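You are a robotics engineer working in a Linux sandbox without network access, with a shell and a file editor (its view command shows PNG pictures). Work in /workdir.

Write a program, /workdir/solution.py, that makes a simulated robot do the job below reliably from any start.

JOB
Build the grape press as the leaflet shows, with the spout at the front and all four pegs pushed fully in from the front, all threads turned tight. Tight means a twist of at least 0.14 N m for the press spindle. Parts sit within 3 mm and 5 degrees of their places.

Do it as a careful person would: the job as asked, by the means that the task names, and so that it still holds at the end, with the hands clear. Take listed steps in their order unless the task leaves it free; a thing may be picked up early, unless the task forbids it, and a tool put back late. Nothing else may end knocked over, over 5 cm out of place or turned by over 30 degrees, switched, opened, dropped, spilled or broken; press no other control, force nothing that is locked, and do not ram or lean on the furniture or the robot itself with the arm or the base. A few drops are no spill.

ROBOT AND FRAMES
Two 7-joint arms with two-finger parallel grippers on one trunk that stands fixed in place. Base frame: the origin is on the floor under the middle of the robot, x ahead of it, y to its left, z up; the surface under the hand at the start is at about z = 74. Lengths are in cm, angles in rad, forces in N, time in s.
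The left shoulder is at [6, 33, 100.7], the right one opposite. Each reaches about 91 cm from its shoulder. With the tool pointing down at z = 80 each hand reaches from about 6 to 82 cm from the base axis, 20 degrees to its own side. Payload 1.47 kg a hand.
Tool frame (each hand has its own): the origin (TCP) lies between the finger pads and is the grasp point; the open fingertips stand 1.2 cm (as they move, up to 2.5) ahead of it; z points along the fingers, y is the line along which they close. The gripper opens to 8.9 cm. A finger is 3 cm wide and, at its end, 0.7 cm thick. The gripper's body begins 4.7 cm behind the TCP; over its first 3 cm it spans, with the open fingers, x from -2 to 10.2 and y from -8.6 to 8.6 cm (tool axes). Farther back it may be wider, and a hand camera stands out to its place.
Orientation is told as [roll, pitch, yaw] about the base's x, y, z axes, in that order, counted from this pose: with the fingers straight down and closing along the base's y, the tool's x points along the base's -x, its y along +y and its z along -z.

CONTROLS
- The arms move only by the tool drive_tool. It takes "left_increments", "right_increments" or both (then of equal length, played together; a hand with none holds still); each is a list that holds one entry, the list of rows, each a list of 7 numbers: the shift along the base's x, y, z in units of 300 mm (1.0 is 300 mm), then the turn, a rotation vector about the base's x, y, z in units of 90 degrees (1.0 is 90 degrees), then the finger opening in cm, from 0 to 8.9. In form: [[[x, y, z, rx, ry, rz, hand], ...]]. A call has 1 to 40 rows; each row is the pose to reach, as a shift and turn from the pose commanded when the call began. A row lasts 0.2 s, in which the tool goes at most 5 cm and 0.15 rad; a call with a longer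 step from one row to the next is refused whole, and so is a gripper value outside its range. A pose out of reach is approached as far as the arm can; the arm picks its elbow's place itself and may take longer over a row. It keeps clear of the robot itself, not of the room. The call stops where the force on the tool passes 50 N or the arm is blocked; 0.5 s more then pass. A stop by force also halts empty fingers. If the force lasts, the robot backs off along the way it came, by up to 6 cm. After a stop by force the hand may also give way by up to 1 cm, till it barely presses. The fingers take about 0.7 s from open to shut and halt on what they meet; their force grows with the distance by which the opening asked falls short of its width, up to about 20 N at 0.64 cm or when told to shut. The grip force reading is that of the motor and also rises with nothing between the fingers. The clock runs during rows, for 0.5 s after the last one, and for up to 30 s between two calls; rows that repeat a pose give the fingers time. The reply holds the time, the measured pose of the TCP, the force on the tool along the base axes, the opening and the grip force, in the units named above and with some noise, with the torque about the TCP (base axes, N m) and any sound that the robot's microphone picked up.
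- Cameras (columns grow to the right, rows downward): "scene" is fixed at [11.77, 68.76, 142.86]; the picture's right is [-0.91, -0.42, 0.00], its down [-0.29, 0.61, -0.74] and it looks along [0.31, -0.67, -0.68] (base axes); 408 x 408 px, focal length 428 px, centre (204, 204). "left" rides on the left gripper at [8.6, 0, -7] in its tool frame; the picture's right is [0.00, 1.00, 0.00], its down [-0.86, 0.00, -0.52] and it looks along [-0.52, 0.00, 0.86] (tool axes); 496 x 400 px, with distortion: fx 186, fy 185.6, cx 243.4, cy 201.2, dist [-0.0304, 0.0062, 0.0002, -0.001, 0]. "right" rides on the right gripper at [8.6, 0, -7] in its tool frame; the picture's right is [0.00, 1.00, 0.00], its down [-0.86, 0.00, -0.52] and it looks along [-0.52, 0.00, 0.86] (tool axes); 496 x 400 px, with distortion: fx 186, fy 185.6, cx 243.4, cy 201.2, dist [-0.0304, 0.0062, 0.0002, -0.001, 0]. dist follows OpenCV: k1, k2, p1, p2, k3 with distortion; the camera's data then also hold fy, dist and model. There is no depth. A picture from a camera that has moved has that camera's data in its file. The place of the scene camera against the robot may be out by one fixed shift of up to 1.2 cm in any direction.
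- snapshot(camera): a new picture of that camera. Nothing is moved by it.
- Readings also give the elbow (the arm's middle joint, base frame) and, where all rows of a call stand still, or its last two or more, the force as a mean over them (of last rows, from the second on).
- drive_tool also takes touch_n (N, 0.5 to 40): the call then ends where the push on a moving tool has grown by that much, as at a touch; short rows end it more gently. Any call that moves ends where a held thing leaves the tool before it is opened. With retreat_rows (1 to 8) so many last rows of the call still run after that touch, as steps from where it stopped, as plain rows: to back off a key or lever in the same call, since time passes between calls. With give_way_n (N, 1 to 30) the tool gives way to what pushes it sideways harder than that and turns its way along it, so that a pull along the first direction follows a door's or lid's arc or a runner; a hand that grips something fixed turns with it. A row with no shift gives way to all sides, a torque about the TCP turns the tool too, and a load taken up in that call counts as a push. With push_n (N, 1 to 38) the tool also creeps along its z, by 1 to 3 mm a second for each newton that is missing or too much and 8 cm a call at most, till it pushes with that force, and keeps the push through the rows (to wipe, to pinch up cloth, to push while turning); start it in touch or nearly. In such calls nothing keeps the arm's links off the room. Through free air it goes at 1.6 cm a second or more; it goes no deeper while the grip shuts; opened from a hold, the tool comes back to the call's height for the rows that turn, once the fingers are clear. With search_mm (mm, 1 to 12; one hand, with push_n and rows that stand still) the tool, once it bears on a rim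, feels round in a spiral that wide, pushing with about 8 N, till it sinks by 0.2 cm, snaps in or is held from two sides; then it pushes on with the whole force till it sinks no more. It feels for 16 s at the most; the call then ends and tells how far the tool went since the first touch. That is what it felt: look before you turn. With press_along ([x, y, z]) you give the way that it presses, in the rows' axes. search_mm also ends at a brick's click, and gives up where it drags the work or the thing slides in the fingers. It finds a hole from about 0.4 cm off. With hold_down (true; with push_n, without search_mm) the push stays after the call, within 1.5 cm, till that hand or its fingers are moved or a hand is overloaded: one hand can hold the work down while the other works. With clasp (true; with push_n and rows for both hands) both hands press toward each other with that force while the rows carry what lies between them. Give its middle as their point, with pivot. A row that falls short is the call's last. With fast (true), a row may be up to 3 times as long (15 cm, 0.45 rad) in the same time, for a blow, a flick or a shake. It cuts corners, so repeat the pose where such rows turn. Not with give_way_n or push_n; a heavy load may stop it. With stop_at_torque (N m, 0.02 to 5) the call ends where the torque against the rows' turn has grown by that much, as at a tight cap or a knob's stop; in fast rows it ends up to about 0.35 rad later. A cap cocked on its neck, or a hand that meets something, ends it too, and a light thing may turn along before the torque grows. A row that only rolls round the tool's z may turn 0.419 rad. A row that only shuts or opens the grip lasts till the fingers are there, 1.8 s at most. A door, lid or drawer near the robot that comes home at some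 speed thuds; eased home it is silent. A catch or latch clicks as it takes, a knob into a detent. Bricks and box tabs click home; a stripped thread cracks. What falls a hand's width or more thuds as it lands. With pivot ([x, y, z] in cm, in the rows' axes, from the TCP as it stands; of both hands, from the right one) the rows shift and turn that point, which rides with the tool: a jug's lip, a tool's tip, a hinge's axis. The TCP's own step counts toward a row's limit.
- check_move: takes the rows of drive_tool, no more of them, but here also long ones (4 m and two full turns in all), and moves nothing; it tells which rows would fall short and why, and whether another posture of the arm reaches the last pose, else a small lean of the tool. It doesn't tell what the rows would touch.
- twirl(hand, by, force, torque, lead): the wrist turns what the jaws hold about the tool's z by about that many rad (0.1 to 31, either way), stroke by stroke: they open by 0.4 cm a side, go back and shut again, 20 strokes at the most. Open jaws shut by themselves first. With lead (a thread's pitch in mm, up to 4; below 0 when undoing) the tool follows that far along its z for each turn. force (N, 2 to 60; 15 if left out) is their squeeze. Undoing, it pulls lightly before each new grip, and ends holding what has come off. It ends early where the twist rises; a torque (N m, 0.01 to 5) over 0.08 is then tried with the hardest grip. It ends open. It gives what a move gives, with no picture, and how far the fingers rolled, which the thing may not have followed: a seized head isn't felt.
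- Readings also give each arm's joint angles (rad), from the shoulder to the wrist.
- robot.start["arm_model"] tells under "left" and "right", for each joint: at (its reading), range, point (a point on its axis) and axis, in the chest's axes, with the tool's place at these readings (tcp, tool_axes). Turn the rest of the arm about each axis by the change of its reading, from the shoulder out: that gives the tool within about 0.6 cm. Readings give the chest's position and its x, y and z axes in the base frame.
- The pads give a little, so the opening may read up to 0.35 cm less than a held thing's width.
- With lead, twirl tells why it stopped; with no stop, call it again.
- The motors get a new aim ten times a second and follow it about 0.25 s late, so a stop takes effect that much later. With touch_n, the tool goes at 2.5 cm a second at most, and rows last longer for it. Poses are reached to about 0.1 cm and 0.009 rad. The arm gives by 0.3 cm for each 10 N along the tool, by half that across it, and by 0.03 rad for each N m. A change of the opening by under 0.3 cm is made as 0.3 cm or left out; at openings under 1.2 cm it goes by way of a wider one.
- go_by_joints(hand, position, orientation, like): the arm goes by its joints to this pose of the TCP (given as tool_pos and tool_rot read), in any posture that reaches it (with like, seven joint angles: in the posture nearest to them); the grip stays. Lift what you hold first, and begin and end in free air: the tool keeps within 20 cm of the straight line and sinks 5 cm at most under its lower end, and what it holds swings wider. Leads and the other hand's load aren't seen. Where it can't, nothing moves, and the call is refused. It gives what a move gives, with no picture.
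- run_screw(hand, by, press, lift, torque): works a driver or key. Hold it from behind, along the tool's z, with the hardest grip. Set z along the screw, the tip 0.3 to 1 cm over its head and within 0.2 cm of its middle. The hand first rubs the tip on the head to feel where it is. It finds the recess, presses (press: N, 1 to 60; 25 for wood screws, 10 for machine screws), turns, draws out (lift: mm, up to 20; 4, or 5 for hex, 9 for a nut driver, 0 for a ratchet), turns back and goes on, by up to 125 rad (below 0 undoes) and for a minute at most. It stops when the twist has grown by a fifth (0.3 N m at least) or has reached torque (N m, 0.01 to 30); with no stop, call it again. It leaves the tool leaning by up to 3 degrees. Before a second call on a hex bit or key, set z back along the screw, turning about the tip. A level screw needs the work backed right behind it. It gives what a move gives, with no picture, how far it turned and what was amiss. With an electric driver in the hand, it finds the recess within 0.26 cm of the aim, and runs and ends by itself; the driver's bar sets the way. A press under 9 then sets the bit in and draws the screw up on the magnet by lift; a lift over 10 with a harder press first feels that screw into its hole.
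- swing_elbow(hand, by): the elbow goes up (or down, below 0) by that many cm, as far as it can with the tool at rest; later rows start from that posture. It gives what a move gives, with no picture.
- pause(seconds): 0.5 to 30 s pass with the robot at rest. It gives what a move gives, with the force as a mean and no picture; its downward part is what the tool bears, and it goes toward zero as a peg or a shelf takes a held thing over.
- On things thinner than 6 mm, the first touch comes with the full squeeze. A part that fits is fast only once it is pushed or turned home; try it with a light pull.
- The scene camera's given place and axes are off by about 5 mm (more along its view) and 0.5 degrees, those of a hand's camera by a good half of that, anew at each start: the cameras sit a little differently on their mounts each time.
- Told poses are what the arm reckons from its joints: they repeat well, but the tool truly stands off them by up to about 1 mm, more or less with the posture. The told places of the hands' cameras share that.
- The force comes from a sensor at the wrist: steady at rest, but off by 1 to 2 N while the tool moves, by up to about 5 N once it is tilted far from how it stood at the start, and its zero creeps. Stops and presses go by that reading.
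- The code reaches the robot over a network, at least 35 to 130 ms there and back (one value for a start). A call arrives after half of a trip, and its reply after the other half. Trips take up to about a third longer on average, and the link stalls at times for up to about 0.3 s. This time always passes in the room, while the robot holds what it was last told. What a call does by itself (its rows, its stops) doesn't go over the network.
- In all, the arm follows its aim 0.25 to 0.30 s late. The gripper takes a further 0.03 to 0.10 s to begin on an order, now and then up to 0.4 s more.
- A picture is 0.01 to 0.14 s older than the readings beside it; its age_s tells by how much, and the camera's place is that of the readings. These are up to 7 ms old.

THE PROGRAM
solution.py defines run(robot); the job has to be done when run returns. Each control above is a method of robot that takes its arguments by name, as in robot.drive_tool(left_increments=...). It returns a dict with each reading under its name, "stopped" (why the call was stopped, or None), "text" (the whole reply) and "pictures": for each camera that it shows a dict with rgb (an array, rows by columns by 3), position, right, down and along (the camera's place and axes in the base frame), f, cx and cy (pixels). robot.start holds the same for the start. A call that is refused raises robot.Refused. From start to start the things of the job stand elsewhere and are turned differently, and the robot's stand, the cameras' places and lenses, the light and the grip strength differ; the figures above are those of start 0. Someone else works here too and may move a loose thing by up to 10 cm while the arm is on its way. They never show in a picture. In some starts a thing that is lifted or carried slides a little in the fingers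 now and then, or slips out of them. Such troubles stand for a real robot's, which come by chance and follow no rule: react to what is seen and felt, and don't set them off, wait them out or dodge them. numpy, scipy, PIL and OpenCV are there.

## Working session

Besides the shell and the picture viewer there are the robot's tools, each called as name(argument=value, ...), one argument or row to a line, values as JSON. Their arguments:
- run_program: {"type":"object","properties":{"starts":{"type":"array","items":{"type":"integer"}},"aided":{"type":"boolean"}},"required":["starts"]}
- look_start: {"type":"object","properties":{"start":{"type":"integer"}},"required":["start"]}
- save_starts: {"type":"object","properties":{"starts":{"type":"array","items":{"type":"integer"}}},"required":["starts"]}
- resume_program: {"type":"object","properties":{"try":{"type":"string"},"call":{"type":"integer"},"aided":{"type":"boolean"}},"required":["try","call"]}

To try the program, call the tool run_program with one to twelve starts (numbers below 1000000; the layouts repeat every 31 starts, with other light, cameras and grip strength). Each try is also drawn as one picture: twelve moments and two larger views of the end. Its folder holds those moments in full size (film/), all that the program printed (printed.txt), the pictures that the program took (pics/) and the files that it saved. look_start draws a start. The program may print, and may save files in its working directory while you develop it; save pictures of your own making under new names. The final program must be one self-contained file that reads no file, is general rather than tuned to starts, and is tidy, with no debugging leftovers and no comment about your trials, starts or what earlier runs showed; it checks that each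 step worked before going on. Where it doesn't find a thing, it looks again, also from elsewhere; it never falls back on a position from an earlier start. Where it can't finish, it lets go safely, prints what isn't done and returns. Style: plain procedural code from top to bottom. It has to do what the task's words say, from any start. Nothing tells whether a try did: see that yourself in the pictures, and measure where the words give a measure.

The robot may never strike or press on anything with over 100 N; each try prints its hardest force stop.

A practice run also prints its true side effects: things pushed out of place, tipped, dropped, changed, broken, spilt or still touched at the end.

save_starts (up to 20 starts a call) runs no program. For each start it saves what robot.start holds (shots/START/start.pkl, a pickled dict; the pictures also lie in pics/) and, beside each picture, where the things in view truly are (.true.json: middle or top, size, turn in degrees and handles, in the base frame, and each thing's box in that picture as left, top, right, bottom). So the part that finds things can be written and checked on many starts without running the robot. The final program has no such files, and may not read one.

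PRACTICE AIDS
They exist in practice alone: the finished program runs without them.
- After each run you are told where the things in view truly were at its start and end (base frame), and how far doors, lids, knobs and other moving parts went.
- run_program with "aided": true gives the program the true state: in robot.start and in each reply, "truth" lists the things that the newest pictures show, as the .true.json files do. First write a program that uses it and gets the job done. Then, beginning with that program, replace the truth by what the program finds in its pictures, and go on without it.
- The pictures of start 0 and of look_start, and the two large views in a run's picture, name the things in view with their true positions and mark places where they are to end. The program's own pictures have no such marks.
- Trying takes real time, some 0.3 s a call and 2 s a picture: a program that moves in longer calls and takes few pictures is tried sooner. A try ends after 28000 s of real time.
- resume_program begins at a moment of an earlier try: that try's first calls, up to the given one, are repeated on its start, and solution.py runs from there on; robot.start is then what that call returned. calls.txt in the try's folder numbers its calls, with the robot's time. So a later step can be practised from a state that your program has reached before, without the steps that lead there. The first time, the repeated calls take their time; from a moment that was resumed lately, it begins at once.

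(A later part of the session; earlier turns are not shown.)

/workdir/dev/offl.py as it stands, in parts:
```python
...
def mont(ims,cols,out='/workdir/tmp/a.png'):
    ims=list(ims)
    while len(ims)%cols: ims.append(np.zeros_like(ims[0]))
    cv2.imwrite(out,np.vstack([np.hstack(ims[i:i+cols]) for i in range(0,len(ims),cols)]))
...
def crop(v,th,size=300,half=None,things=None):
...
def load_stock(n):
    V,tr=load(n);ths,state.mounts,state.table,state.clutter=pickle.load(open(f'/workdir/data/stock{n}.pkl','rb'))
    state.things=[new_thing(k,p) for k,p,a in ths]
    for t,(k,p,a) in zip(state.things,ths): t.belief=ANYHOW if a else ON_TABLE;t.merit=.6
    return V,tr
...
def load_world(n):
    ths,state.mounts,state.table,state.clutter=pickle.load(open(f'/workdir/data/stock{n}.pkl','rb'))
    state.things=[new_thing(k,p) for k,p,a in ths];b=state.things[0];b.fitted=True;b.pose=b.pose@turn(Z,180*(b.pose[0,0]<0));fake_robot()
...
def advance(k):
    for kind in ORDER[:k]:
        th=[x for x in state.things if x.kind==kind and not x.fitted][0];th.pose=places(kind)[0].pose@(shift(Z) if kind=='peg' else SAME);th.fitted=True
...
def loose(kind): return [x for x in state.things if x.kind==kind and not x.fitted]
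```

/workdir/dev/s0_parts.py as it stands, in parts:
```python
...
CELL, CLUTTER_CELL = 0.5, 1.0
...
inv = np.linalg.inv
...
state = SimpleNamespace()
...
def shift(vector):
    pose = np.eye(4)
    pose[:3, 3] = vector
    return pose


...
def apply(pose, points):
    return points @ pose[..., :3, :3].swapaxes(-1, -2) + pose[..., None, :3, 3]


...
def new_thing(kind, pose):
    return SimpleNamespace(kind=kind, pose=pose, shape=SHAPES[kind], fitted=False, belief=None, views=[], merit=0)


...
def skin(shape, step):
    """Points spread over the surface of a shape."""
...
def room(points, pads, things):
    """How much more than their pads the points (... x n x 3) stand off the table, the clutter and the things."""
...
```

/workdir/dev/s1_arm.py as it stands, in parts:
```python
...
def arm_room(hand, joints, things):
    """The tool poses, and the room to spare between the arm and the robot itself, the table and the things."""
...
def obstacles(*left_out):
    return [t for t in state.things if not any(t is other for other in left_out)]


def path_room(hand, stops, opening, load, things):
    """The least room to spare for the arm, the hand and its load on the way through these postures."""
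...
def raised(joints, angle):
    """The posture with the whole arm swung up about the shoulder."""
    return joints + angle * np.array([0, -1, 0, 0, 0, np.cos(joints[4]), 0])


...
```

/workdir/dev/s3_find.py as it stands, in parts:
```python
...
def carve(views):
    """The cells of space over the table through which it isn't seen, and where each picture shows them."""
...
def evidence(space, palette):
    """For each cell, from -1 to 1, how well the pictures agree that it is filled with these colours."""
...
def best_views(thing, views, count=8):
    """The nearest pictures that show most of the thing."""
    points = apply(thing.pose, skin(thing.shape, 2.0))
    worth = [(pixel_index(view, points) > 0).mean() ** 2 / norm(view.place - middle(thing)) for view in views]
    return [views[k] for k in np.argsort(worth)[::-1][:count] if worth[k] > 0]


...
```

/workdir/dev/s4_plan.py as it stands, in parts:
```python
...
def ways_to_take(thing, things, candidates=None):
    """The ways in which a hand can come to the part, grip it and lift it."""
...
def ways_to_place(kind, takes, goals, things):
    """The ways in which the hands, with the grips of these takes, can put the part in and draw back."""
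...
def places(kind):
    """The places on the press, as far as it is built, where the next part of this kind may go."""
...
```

```bash
cd /workdir && cat > dev/t7.py <<'EOF'
exec(open('/workdir/dev/offl.py').read())
ims=[]
for n in (0,6,18,25):
    load_world(n);c=state.clutter<0
    h=(c*np.arange(1,37)).max(2);im=cv2.applyColorMap((h*9).clip(0,255).astype(np.uint8),cv2.COLORMAP_JET)[::-1,::-1]
    ims.append(cv2.resize(im,None,fx=4,fy=4,interpolation=0)[:200])
    print(n,[(z,int(c[:,:,z].sum())) for z in range(0,28,3)])
mont(ims,2)
load_world(0);advance(1);th=loose('basket')[0];things=obstacles(th);takes=ways_to_take(th,things);pl=ways_to_place('basket',takes,places('basket'),things)
t=min(takes,key=lambda t:t.cost);p=min([p for p in pl if p.grip is t.grip],key=lambda p:np.abs(p.joints[0]-t.joints[2]).sum());print(t.joints[2],p.joints[0])
load=SimpleNamespace(thing=th,pose=inv(t.grip.pose))
for a,b in((0,0),(.12,0),(.25,.12),(.4,.25),(.6,.6)):
    stops=[t.joints[2],raised(t.joints[2],a),raised(p.joints[0],b),p.joints[0]]
    J=np.vstack([np.linspace(a,b,int(np.abs(b-a).max()/.05)+2) for a,b in zip(stops,stops[1:])]);T,sp=arm_room('right',J,things)
    print(a,b,path_room('right',stops,1,load,things));print('  z',(T@load.pose)[:,2,3].round(1));print('  load',room(apply(T@load.pose,skin(th.shape,1.5)),.2,things).round(1))
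EOF
python3 dev/t7.py
```

```text
0 [(0, 280), (3, 327), (6, 306), (9, 249), (12, 175), (15, 110), (18, 60), (21, 31), (24, 17), (27, 0)]
6 [(0, 284), (3, 332), (6, 331), (9, 268), (12, 214), (15, 179), (18, 122), (21, 79), (24, 43), (27, 0)]
18 [(0, 286), (3, 326), (6, 322), (9, 301), (12, 240), (15, 169), (18, 108), (21, 69), (24, 39), (27, 0)]
25 [(0, 282), (3, 337), (6, 345), (9, 298), (12, 230), (15, 144), (18, 82), (21, 38), (24, 24), (27, 0)]
[ 0.16  0.53 -0.    1.64 -0.    0.98  1.57] [ 0.45  0.27 -0.    1.86 -0.    1.01  1.5 ]
0 0 -2.411372290314775
  z [78.  78.  78.  79.  79.9 80.8 81.6 82.4 83.2 83.2 83.2]
  load [ 0.9  0.9  0.9 -1.2 -0.3 -0.4 -0.3  0.3  1.4  1.4  1.4]
0.12 0 -0.4716277206882815
  z [78.  80.1 82.1 84.2 84.2 84.  83.9 83.7 83.6 83.4 83.2 83.2 83.2]
  load [0.9 0.9 2.1 3.  3.  2.1 1.7 1.5 1.4 1.2 1.4 1.4 1.4]
0.25 0.12 -0.20714608705833104
  z [78.  80.2 82.3 84.4 86.5 88.5 90.6 90.6 90.3 89.9 89.6 89.3 88.9 88.6 88.6 86.8 85.  83.2]
  load [0.9 0.9 2.3 3.  3.  3.  3.  3.  3.  3.  3.  3.  3.  3.  3.  3.  2.8 1.4]
0.4 0.25 -0.20043702595201873
  z [78.  80.3 82.6 84.8 87.  89.2 91.3 93.4 95.5 97.5 97.5 96.9 96.4 95.8 95.2 94.7 94.1 94.1 92.4 90.6 88.8 87.  85.1 83.2]
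  load [0.9 0.9 2.5 3.  3.  3.  3.  3.  3.  3.  3.  3.  3.  3.  3.  3.  3.  3.  3.  3.  3.  3.  2.9 1.4]
0.6 0.6 -0.14024743655138194
  z [ 78.   80.6  83.1  85.7  88.1  90.6  92.9  95.2  97.5  99.6 101.7 103.7 105.6 105.6 105.9 106.1 106.3 106.4 106.5 106.5 106.5 105.  103.4 101.7  99.9  98.
  96.1  94.1  92.   89.9  87.7  85.5  83.2]
  load [0.9 1.1 3.  3.  3.  3.  3.  3.  3.  3.  3.  3.  3.  3.  3.  3.  3.  3.  3.  3.  3.  3.  3.  3.  3.  3.  3.  3.  3.  3.  3.  3.  1.4]
```

View /workdir/tmp/a.png

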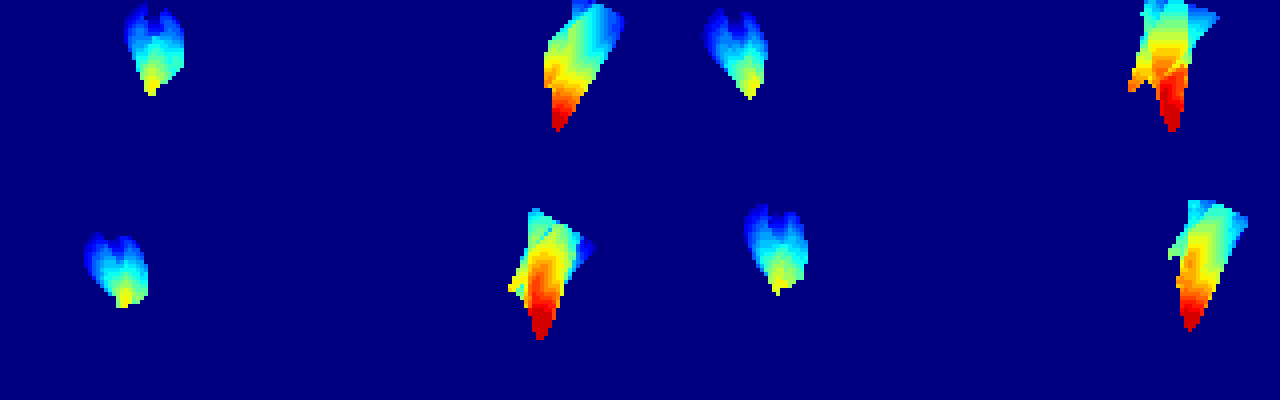

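```bash
cd /workdir && cat > dev/t7.py <<'EOF'
exec(open('/workdir/dev/offl.py').read())
ims=[]
for n in (6,18,9):
    V,tr=load_stock(n);sp=carve(V)
    for name,col in (('porch pitcher','green'),('clay dish','clay')):
        vol=evidence(sp,{col}).reshape(GRID);t=[t for t in tr if t['name']==name]
        if not t: continue
        t=t[0];j=int((t['centre'][1]+80)/CELL);j=min(max(j,30),290);row=[]
        for z in ((1,4,8,12) if col=='green' else (1,3)):
            g=cv2.cvtColor(cv2.resize((vol[-60:,j-30:j+30,int(z*2)]*127+128).astype(np.uint8)[::-1,::-1],(180,180),interpolation=0),cv2.COLOR_GRAY2BGR)
            cv2.circle(g,(int(((j+30)*CELL-80-t['centre'][1])*6),int((96-t['centre'][0])*6)),2,(0,0,255),-1);row.append(g)
        th=new_thing('basket',shift((*t['centre'][:2],77)));row.append(crop(best_views(th,V,1)[0],th,180,14,[]));ims+=row
    while len(ims)%8: ims.append(np.zeros_like(ims[0]))
    print([ (t['name'],t['centre']) for t in tr if t['name'] in('porch pitcher','clay dish')])
mont(ims,8)
EOF
python3 dev/t7.py; python3 - <<'EOF'
import pickle
for n in (0,1,4,6,7,9,12,16,18,21,25,30):
    T={}
    for h,p,r,t in pickle.load(open(f'/workdir/data/s{n}.pkl','rb')):
        for x in t or []: T[x['name']]=x
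    print(n,[(T[k]['centre'][:2],T[k]['yaw']) for k in('porch pitcher','clay dish','press leaflet') if k in T])
EOF
```

```text
[('porch pitcher', [86.0, -52.0, 81.8])]
[('clay dish', [81.0, 51.0, 76.0]), ('porch pitcher', [81.0, -57.0, 81.8])]
[('clay dish', [86.0, 46.0, 76.0]), ('porch pitcher', [86.0, -62.0, 81.8])]
0 [([86.0, -67.0], -15.0), ([86.0, 41.0], 0.0), ([84.9, -11.4], -92.0)]
1 [([81.0, -57.0], -15.0), ([81.0, 51.0], 0.0), ([76.7, -6.5], -88.0)]
4 [([86.0, -52.0], -15.0), ([84.7, 1.5], -92.0)]
6 [([86.0, -52.0], -15.0), ([83.6, 6.7], -87.0)]
7 [([86.0, -62.0], -15.0), ([86.0, 46.0], 0.0), ([85.3, -2.5], -90.0)]
9 [([86.0, -62.0], -15.0), ([86.0, 46.0], 0.0), ([81.8, -2.3], -91.0)]
12 [([85.7, -5.8], -88.0)]
16 [([81.0, -62.0], -15.0), ([81.0, 46.0], 0.0), ([78.2, 2.8], -96.0)]
18 [([81.0, -57.0], -15.0), ([81.0, 51.0], 0.0), ([77.0, -3.6], -88.0)]
21 [([81.0, -67.0], -15.0), ([81.0, 41.0], 0.0), ([78.0, -22.5], -86.0)]
25 [([86.0, -62.0], -15.0), ([86.0, 46.0], 0.0), ([83.9, -2.3], -87.0)]
30 [([81.0, -57.0], -15.0), ([81.0, 51.0], 0.0), ([78.0, -5.9], -87.0)]
```

View /workdir/tmp/a.png

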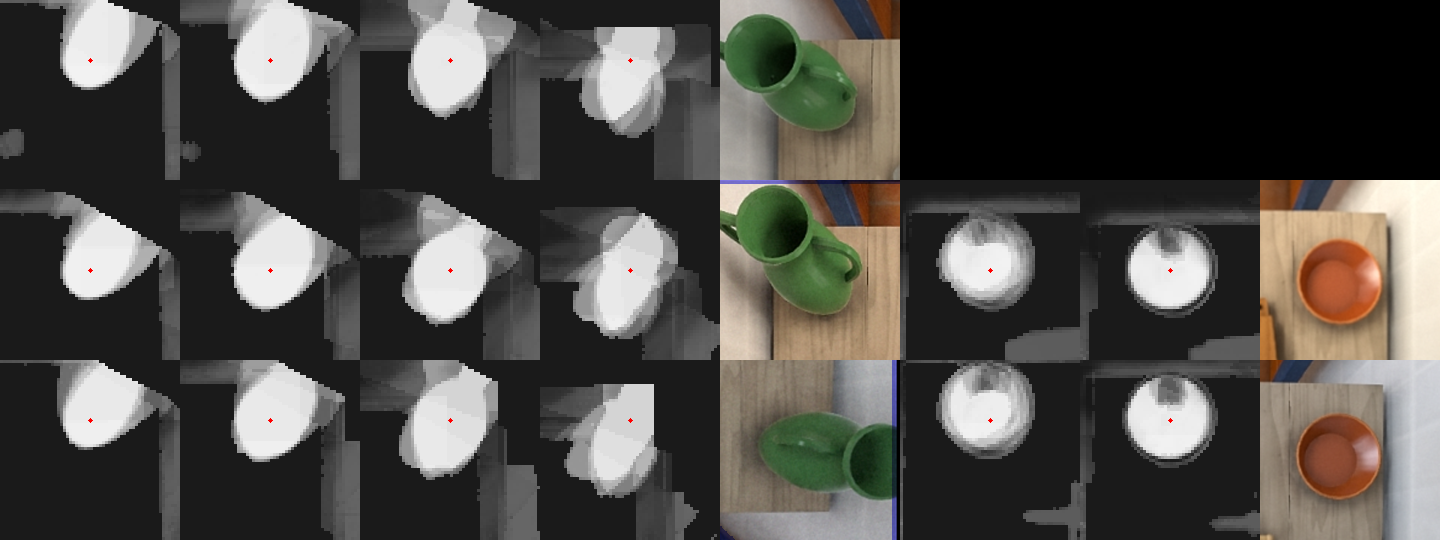

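```bash
cd /workdir; ls; ls dev
```

```text
data
dev
pics
runs
shots
solution.py
start0
tmp
collect.py
colours.py
cover.py
cover2.py
crop.py
ex2.py
exlib.py
exp12.py
exp14.py
gather.py
label.py
log.sh
m_vis.py
measure.py
mont.py
offl.py
ovc.py
par.sh
rings.py
s0_parts.py
s1_arm.py
s2_see.py
s3_find.py
s4_plan.py
scat.py
selfcol.py
showsurvey.py
t1.py
t2.py
t3.py
t4.py
t5.py
t6.py
t7.py
tri.py
```

```bash
cd /workdir/dev; cat s0_parts.py; cat s1_arm.py
```

```text
"""Builds the grape press: finds the parts with the hand cameras, then plans, fits and checks them one by one.

Lengths are in cm. A pose is a 4 x 4 matrix in the robot's base frame.
"""
from itertools import product
from types import SimpleNamespace

import cv2
import numpy as np
from scipy import ndimage
from scipy.spatial import cKDTree
from scipy.spatial.transform import Rotation

TABLE = 74.0
CORNER, FAR_CORNER = np.array([14.0, -80.0, TABLE]), np.array([96.0, 80.0, TABLE + 36])
CELL, CLUTTER_CELL = 0.5, 1.0
HANDS = ("left", "right")
SIDE = {"left": 1, "right": -1}
X, Y, Z = np.eye(3)
SAME = np.eye(4)
inv = np.linalg.inv
norm = np.linalg.norm
state = SimpleNamespace()


# ---------------------------------------------------------------- poses

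def shift(vector):
    pose = np.eye(4)
    pose[:3, 3] = vector
    return pose


def turn(axis, degrees):
    pose = np.eye(4)
    pose[:3, :3] = Rotation.from_rotvec(np.radians(degrees) * axis).as_matrix()
    return pose


def apply(pose, points):
    return points @ pose[..., :3, :3].swapaxes(-1, -2) + pose[..., None, :3, 3]


def turn_between(start, end):
    return Rotation.from_matrix(end[..., :3, :3] @ start[..., :3, :3].swapaxes(-1, -2)).as_rotvec()


def pointing_down(place, yaw, tilt=0):
    """A tool pose. With yaw 180 the camera is on the far side, and tilt swings the fingers toward that side."""
    return shift(place) @ turn(Z, yaw) @ turn(Y, tilt + 180)


# ---------------------------------------------------------------- the shapes of the parts

def box(centre, size, colour=None, edged=True):
    """A block; without a colour it is an opening or a marking, of which only the edges count."""
    return SimpleNamespace(axis=None, centre=np.array(centre, float), half=np.array(size) / 2, colour=colour, edged=edged)


def rod(axis, centre, diameter, length, colour=None, bore=0.0, edged=True):
    piece = box(centre, np.where(np.arange(3) == axis, length, diameter), colour, edged)
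    piece.axis, piece.bore = axis, bore / 2
    return piece


BOTH = (-1, 1)
POST_Y = 10.5
PEG_SLOTS = (-6.9, -2.3, 2.3, 6.9)
PARTS = ("pan", "basket", "plate", "block", "post", "peg", "beam", "spindle")
SHAPES = {
    "base": [box((0, 0, 4.2), (4.8, 27.4, 3.6), "oak")]
    + [box((s * 4.7, 0, 4.2), (4.6, 14.0, 3.6), "oak") for s in BOTH]
    + [box((0, s * 5.16, 1.2), (19.3, 3.1, 2.4), "walnut") for s in BOTH]
    + [box((0, s * POST_Y, 4.2), (1.7, 2.7, 3.6)) for s in BOTH]
    + [rod(0, (0, s * POST_Y, 4.2), 1.0, 4.8) for s in BOTH]
    + [rod(2, (s * 5.18, t * 5.18, 6.5), 1.5, 1.0, "walnut") for s in BOTH for t in BOTH],
    "pan": [rod(2, (0, 0, 1.0), 12.65, 2.0, "red", 12.2, False), rod(2, (0, 0, 2.0), 13.1, 0, "red", 12.4),
            rod(2, (0, 0, 0.15), 12.2, 0.3, "red", 0, False), rod(2, (0, 0, 0), 12.65, 0),
            box((-7.7, 0, 0.75), (2.9, 2.7, 1.5), "red")],
    "basket": [rod(2, (0, 0, 3.75), 10.2, 7.5, "maple", 8.8), rod(2, (0, 0, 7.45), 8.8, 0), rod(2, (0, 0, 4.65), 8.8, 0),
               rod(2, (0, 0, 2.3), 8.8, 4.6, "dark", 0, False)],
    "plate": [rod(2, (0, 0, 0.6), 8.5, 1.2, "maple"), rod(2, (0, 0, 2.3), 3.2, 2.2, "maple"),
              rod(2, (0, 0, 3.8), 0.7, 0.8, "steel")],
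    "block": [rod(2, (0, 0, 1.15), 4.25, 2.3, "walnut")],
    "post": [box((0, 0, 0), (3.2, 3.6, 12.4), "oak")]
    + [box((0, 0, s * 7.95), (1.6, 2.6, 3.5), "oak") for s in BOTH]
    + [rod(0, (0, 0, s * 8.0), 1.0, 1.6) for s in BOTH],
    "peg": [rod(2, (0, 0, -1.0), 1.8, 2.0, "walnut"), rod(2, (0, 0, 2.6), 1.0, 5.2, "walnut")],
    "beam": [box((0, 0, 1.8), (4.8, 27.4, 3.6), "oak"), rod(2, (0, 0, 3.8), 4.0, 0), rod(2, (0, 0, 3.8), 2.2, 0)]
    + [box((0, s * POST_Y, 1.8), (1.7, 2.7, 3.6)) for s in BOTH]
    + [rod(0, (0, s * POST_Y, 1.8), 1.0, 4.8) for s in BOTH],
    "spindle": [rod(2, (0, 0, 8.5), 3.2, 2.4, "maple"), rod(1, (0, 0, 8.35), 1.2, 8.6, "maple"),
                rod(2, (0, 0, 4.65), 2.0, 5.3, "maple"), rod(2, (0, 0, 1.0), 1.35, 2.0, "maple")]
    + [rod(1, (0, s * 4.95, 8.35), 1.6, 1.5, "maple", 0, False) for s in BOTH],
    "post holder": [box((0, 0, 1.9), (8.0, 23.0, 3.8), "maple")],
    "peg holder": [box((0, 0, 1.3), (5.2, 19.0, 2.6), "maple")],
    "leaflet": [box((0.1, 0, 14.85), (0.2, 42.0, 29.7), "paper")],
}


# the ways in which each thing can lie on the table, and the turns that leave it looking the same
LYING = turn(Y, 90)
RESTS = {kind: [SAME] for kind in SHAPES}
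RESTS["post"] = [shift(1.6 * Z) @ LYING, shift(1.8 * Z) @ turn(X, 90), shift(9.7 * Z)]
RESTS["spindle"] = [SAME, shift(0.68 * Z) @ turn(Y, 83.5)]
RESTS["peg"] = [shift(0.9 * Z) @ turn(Y, 93)]
RESTS["leaflet"] = [turn(Y, 26.8)]
ROUND = ("basket", "plate", "block", "peg")
ALIKE = {kind: [SAME] for kind in SHAPES}
ALIKE.update({kind: [SAME, turn(Z, 180)] for kind in ("base", "beam", "spindle", "post holder", "peg holder")})
ALIKE["post"] = [SAME, turn(X, 180), turn(Y, 180), turn(Z, 180)]


def new_thing(kind, pose):
    return SimpleNamespace(kind=kind, pose=pose, shape=SHAPES[kind], fitted=False, belief=None, views=[], merit=0)


def distance_to(shape, points):
    """Signed distance from points, given in the shape's frame, to its solid pieces."""
    nearest = np.full(points.shape[:-1], 99.0)
    for piece in shape:
        if piece.colour is None:
            continue
        local = points - piece.centre
        if piece.axis is None:
            over = [np.abs(local[..., i]) - piece.half[i] for i in range(3)]
        else:
            radius = np.hypot(local[..., piece.axis - 1], local[..., piece.axis - 2])
            radial = radius - piece.half[piece.axis - 1]
            over = [np.maximum(radial, piece.bore - radius) if piece.bore else radial,
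                    np.abs(local[..., piece.axis]) - piece.half[piece.axis]]
        outside = np.sqrt(sum(np.maximum(o, 0) ** 2 for o in over))
        nearest = np.minimum(nearest, outside + np.minimum(np.max(over, axis=0), 0))
    return nearest


def bounds(shape):
    return (np.min([p.centre - p.half for p in shape], axis=0), np.max([p.centre + p.half for p in shape], axis=0))


def middle(thing):
    return apply(thing.pose, np.mean(bounds(thing.shape), axis=0))[0]


def grown(shape, by):
    return [SimpleNamespace(**{**vars(p), "half": (p.half + by).clip(0.1), "bore": 0}) for p in shape if p.colour]


def skin(shape, step):
    """Points spread over the surface of a shape."""
    found = []
    for piece in shape:
        if piece.colour is None:
            continue
        grid = np.array(list(product(*[np.linspace(-1, 1, int(2 * h / step) + 2) for h in piece.half])))
        grid = grid[np.abs(grid).max(axis=1) > 0.999]
        if piece.axis is not None:
            across = np.arange(3) != piece.axis
            ring = grid[:, across]
            grid[:, across] *= (np.abs(ring).max(axis=1) / norm(ring, axis=1).clip(1e-9))[:, None]
        found.append(piece.centre + piece.half * grid)
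    found = np.concatenate(found)
    return found[np.abs(distance_to(shape, found)) < 0.01]


def room(points, pads, things):
    """How much more than their pads the points (... x n x 3) stand off the table, the clutter and the things."""
    cells = np.floor((points - CORNER) / CLUTTER_CELL).astype(int).clip(0, np.array(state.clutter.shape) - 1)
    spare = np.minimum(points[..., 2] - TABLE, state.clutter[cells[..., 0], cells[..., 1], cells[..., 2]]) - pads
    pads = np.broadcast_to(pads, spare.shape)
    for thing in things:
        low, high = bounds(thing.shape)
        local = (points - thing.pose[:3, 3]) @ thing.pose[:3, :3]
        near = (np.abs(local - (low + high) / 2) - (high - low) / 2).max(axis=-1) < pads + 3
        spare[near] = np.minimum(spare[near], distance_to(thing.shape, local[near]) - pads[near])
    return spare.min(axis=-1).clip(None, 3)


# ---------------------------------------------------------------- the arms and hands as models

HAND_BODY = [box((0.5, 0, -6.4), (5.4, 10.6, 3.4), "white"), box((0, 0, -11.8), (7.4, 10.6, 7.4), "white"),
             box((-4.4, 0, -10.1), (2.8, 5.0, 3.8), "black"), box((9.3, 0, -8.0), (3.4, 2.8, 3.2), "black"),
             box((5.8, 0, -10.6), (3.8, 1.6, 3.4), "black")]
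BODY_SKIN = skin(HAND_BODY, 3.0)
POLE = np.array([-14.0, 0.0])


def fingertip(opening):
    """How far the fingertips stand ahead of the tool's origin."""
    return 2.5 - 1.3 * (opening / 8.9) ** 2.2


def finger_shape(opening):
    tip, half = fingertip(opening), opening / 2
    pieces = (((half + 0.35, tip - 0.5), (3.0, 0.7, 1.0)), ((half + 0.6, tip - 2.6), (3.0, 1.2, 3.2)),
              ((half + 1.7, tip - 5.0), (2.4, 2.2, 1.8)), ((half + 3.2, tip - 6.4), (2.4, 2.6, 1.8)))
    return [box((0, s * y, z), size, "black") for s in BOTH for (y, z), size in pieces]


def hand_points(opening):
    """Points on the hand, in the tool's frame, and the clearance that each should keep."""
    fingers = skin(finger_shape(opening), 1.1)
    pads = np.where(fingers[:, 2] > fingertip(opening) - 4.3, 0.2, 0.4)
    return np.vstack([fingers, BODY_SKIN]), np.concatenate([pads, np.full(len(BODY_SKIN), 1.0)])


def read_arm(hand):
    model = {key: np.array(value, float) for key, value in state.robot.start["arm_model"][hand].items()}
    chest = np.eye(4)
    chest[:3, :3], chest[:3, 3] = np.transpose(state.reply["chest axes"]), state.reply["chest position"]
    axes, points = model["axis"] / norm(model["axis"], axis=1)[:, None] @ chest[:3, :3].T, apply(chest, model["point"])
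    twists = np.zeros((7, 4, 4))
    twists[:, :3, :3] = np.cross(np.eye(3), axes[:, None])
    twists[:, :3, 3] = np.cross(points, axes)
    home = shift(model["tcp"])
    home[:3, :3] = Rotation.from_matrix(model["tool_axes"].T).as_matrix()
    return SimpleNamespace(at=model["at"], low=model["range"][:, 0], high=model["range"][:, 1], axes=axes,
                           points=points, twists=twists, home=chest @ home)


def forward(hand, joints):
    """Tool poses, joint axes and joint places for rows of joint angles."""
    arm = state.arms[hand]
    chain = np.broadcast_to(SAME, (len(joints), 4, 4))
    axes, places = [], []
    for i, twist in enumerate(arm.twists):
        axes.append(chain[:, :3, :3] @ arm.axes[i])
        places.append(chain[:, :3, :3] @ arm.points[i] + chain[:, :3, 3])
        angle = (joints[:, i] - arm.at[i])[:, None, None]
        chain = chain @ (SAME + np.sin(angle) * twist + (1 - np.cos(angle)) * (twist @ twist))
    return chain @ arm.home, np.stack(axes, 1), np.stack(places, 1)


def inverse(hand, poses, joints, rounds=30):
    """Joint angles near the given ones that reach the poses with the elbow up, and whether they do."""
    arm = state.arms[hand]
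    joints = joints.copy()
    for step in range(rounds):
        tools, axes, places = forward(hand, joints)
        error = np.hstack([(poses[:, :3, 3] - tools[:, :3, 3]) / 30, turn_between(tools, poses)])
        effect = np.concatenate([np.cross(axes, tools[:, None, :3, 3] - places) / 30, axes], axis=2)
        drift = np.zeros_like(joints)
        drift[:, 2] = -0.3 * joints[:, 2] * (step < rounds - 5)
        wanted = error - np.einsum("nji,nj->ni", effect, drift)
        change = drift + (effect @ np.linalg.solve(effect.swapaxes(1, 2) @ effect + 0.002 * np.eye(6),
                                                   wanted[..., None]))[..., 0]
        joints += change / np.maximum(1, 2 * np.abs(change).max(axis=1, keepdims=True))
        joints[:, 0::2] = (joints[:, 0::2] + np.pi) % (2 * np.pi) - np.pi
        joints[:, 1::2] = joints[:, 1::2].clip(arm.low[1::2], arm.high[1::2])
    return joints, norm(error, axis=1) < 0.003


def skeleton(hand, joints):
    """The tool poses and points along the arm: 8 on column and upper arm, 6 on the forearm, 6 on the hand."""
    tools, _, places = forward(hand, joints)
    lines = ((places[:, 0] - 27 * Z, places[:, 0], 4), (places[:, 0], places[:, 2], 4), (places[:, 3], places[:, 4], 6))
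    points = [a + (b - a) * k / n for a, b, n in lines for k in range(1, n + 1)]
    on_hand = np.array([[0, 0, -25], [0, 0, -19], [0, 0, -13], [0, 0, -7], [0, 0, -1], [6, 0, -9]])
    return tools, np.concatenate([np.stack(points, 1), apply(tools, on_hand)], axis=1)


def arm_room(hand, joints, things):
    """The tool poses, and the room to spare between the arm and the robot itself, the table and the things."""
    tools, points = skeleton(hand, joints)
    apart = norm(points[:, 4:, None] - state.idle[HANDS[hand == "left"]], axis=-1).min(axis=(1, 2)) - 18.5
    own = norm(points[:, 13:, None] - points[:, None, :8], axis=-1).min(axis=(1, 2)) - 15.5
    pole = norm(points[..., :2] - POLE, axis=-1).min(axis=1) - 17
    return tools, np.min([apart, own, pole, room(points[:, 8:16], np.array([8.0] * 6 + [6.5, 5.5]), things)], axis=0)


def strain(hand, joints, things):
    """How awkward the postures are; infinite for those that are not to be used."""
    arm = state.arms[hand]
    play = np.minimum(joints - arm.low, arm.high - joints)
    play[:, 3] = np.minimum(play[:, 3], joints[:, 3] - 0.42)
    spare = arm_room(hand, joints, things)[1]
    cost = 6 * ((0.6 - play).clip(0) ** 2).sum(axis=1) + 0.5 * np.abs(joints[:, 2]) + 0.1 * np.abs(joints[:, 4])
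    return np.where((play.min(axis=1) > 0.12) & (spare > 0), cost + 0.3 * (3 - spare), np.inf)


def postures(hand, chains, things):
    """For each chain of tool poses (n x k x 4 x 4), the best joint angles along it and their strain."""
    arm = state.arms[hand]
    out = chains[:, 0, :3, 3] - 25 * chains[:, 0, :3, 2] - arm.points[0]
    wrists = np.array([(roll, bend, spin) for roll, bend in ((0, 1.2), (0, -0.7), (1.6, 0.9), (-1.6, 0.9))
                       for spin in (-1.6, 1.6)])
    joints = np.zeros((len(chains), len(wrists), 7))
    joints[..., 0] = (np.arctan2(out[:, 1], out[:, 0]) * arm.axes[0, 2])[:, None]
    joints[..., 3], joints[..., 4:] = 1.8, wrists
    joints = joints.reshape(-1, 7)
    chains = np.repeat(chains, len(wrists), axis=0)
    found, cost = np.zeros(chains.shape[:2] + (7,)), np.zeros(len(chains))
    for k in range(chains.shape[1]):
        alive = np.isfinite(cost)
        if not alive.any():
            break
        solved, reached = inverse(hand, chains[alive, k], joints[alive], 12 if k else 30)
        if k:
            reached &= np.abs(solved - joints[alive]).max(axis=1) < 1.0
        cost[alive] = np.maximum(cost[alive], np.where(reached, strain(hand, solved, things), np.inf))
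        joints[alive] = found[alive, k] = solved
    best = cost.reshape(-1, len(wrists)).argmin(axis=1) + np.arange(0, len(cost), len(wrists))
    return found[best], cost[best]


# ---------------------------------------------------------------- moving

def measured_joints(hand):
    return np.array(state.reply[hand + "_joint angles"])


def tool(hand):
    pose = shift(state.reply[hand + "_tool_pos"])
    pose[:3, :3] = Rotation.from_euler("xyz", state.reply[hand + "_tool_rot"]).as_matrix()
    return pose @ turn(Y, 180)


def rows_along(hand, poses, step):
    """Rows that lead from the tool's pose through the poses in straight lines."""
    rows, start = [], tool(hand)
    for a, b in zip([start] + poses[:-1], poses):
        way, spin = b[:3, 3] - a[:3, 3], turn_between(a, b)
        count = int(max(1, np.ceil(norm(way) / step), np.ceil(norm(spin) / 0.12)))
        for k in np.arange(1, count + 1) / count:
            rotation = Rotation.from_rotvec(k * spin) * Rotation.from_rotvec(turn_between(start, a))
            rows.append([*((a[:3, 3] + k * way - start[:3, 3]) / 30), *(rotation.as_rotvec() / (np.pi / 2)),
                         state.opening[hand]])
    return rows


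def drive(hand, rows, **options):
    state.reply = state.robot.drive_tool(**{hand + "_increments": [rows]}, **options)
    return state.reply["stopped"]


def move(hand, pose, step=3.0, **options):
    """Moves the tool in a straight line; tells whether it got there."""
    for _ in range(4):
        rows = rows_along(hand, [pose], step)
        if drive(hand, rows[:40], **options):
            return False
        if len(rows) <= 40:
            break
    return norm(tool(hand)[:3, 3] - pose[:3, 3]) < 0.4


def stand(hand, rows, **options):
    return drive(hand, [[0, 0, 0, 0, 0, 0, state.opening[hand]]] * rows, **options)


def set_fingers(hand, opening):
    state.opening[hand] = float(np.clip(opening, 0, 8.9))
    stand(hand, 2)


def obstacles(*left_out):
    return [t for t in state.things if not any(t is other for other in left_out)]


def path_room(hand, stops, opening, load, things):
    """The least room to spare for the arm, the hand and its load on the way through these postures."""
    joints = np.vstack([np.linspace(a, b, int(np.abs(b - a).max() / 0.05) + 2) for a, b in zip(stops, stops[1:])])
    tools, spare = arm_room(hand, joints, things)
    points, pads = hand_points(opening)
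    if load:
        carried = apply(load.pose, skin(load.thing.shape, 1.5))
        points, pads = np.vstack([points, carried]), np.concatenate([pads, np.full(len(carried), 0.2)])
        if load.thing.kind == "basket":
            spare = np.minimum(spare, 30 * ((tools @ load.pose)[:, 2, 2] - 0.85))
    spare = np.minimum(spare, room(apply(tools, points), pads, things))
    gone = np.concatenate([[0], np.abs(np.diff(joints, axis=0)).max(axis=1).cumsum()])
    wanted = np.minimum(min(spare[0], 1) - 0.2 + 10 * gone, min(spare[-1], 1) - 0.2 + 10 * (gone[-1] - gone))
    return (spare - wanted.clip(None, 2.0)).min()


def raised(joints, angle):
    """The posture with the whole arm swung up about the shoulder."""
    return joints + angle * np.array([0, -1, 0, 0, 0, np.cos(joints[4]), 0])


def hop(hand, joints, pose=None):
    pose = forward(hand, joints[None])[0][0] if pose is None else pose
    angles = Rotation.from_matrix((pose @ turn(Y, 180))[:3, :3]).as_euler("xyz")
    try:
        state.reply = state.robot.go_by_joints(hand=hand, position=pose[:3, 3].tolist(),
                                               orientation=angles.tolist(), like=joints.tolist())
    except state.robot.Refused:
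        return move(hand, pose)
    return not state.reply["stopped"]


def route(hand, start, goal, opening, load, things):
    """Postures that lead from start to goal, as low as is clear of everything; None if there is no such way."""
    ways = [[start, raised(start, a), raised(goal, b), goal]
            for a, b in sorted(product((0, 0.12, 0.25, 0.4, 0.6), repeat=2), key=sum)]
    for lean, fold in product((-0.1, -0.4), (1.5, 1.1)):
        high = [np.array([q[0], lean, 0, fold, *q[4:]]) for q in (start, goal)]
        ways.append([start, raised(start, 0.2), *high, raised(goal, 0.2), goal])
    return next((way for way in ways if path_room(hand, way, opening, load, things) >= 0), None)


def travel(hand, goal, pose=None):
    """Takes the arm by its joints to the goal posture, and the tool to the pose if one is given."""
    load = state.load[hand]
    way = route(hand, measured_joints(hand), goal, state.reply[hand + "_grip_width"], load, obstacles(load and load.thing))
    if way is None:
        return False
    stops = [q for a, b in zip(way, way[1:]) for q in np.linspace(a, b, int(np.ceil(np.abs(b - a).max() / 0.9)) + 1)[1:]]
    return all(hop(hand, q) for q in stops[:-1]) and hop(hand, goal, pose)


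def go_to(hand, pose):
    joints, cost = postures(hand, pose[None, None], obstacles())
    return bool(np.isfinite(cost[0])) and travel(hand, joints[0, 0], pose)


def park(hand):
    side = SIDE[hand]
    pose = pointing_down((24, side * 80, 112), 180 + side * 69)
    return norm(tool(hand)[:3, 3] - pose[:3, 3]) < 3 or go_to(hand, pose)
```

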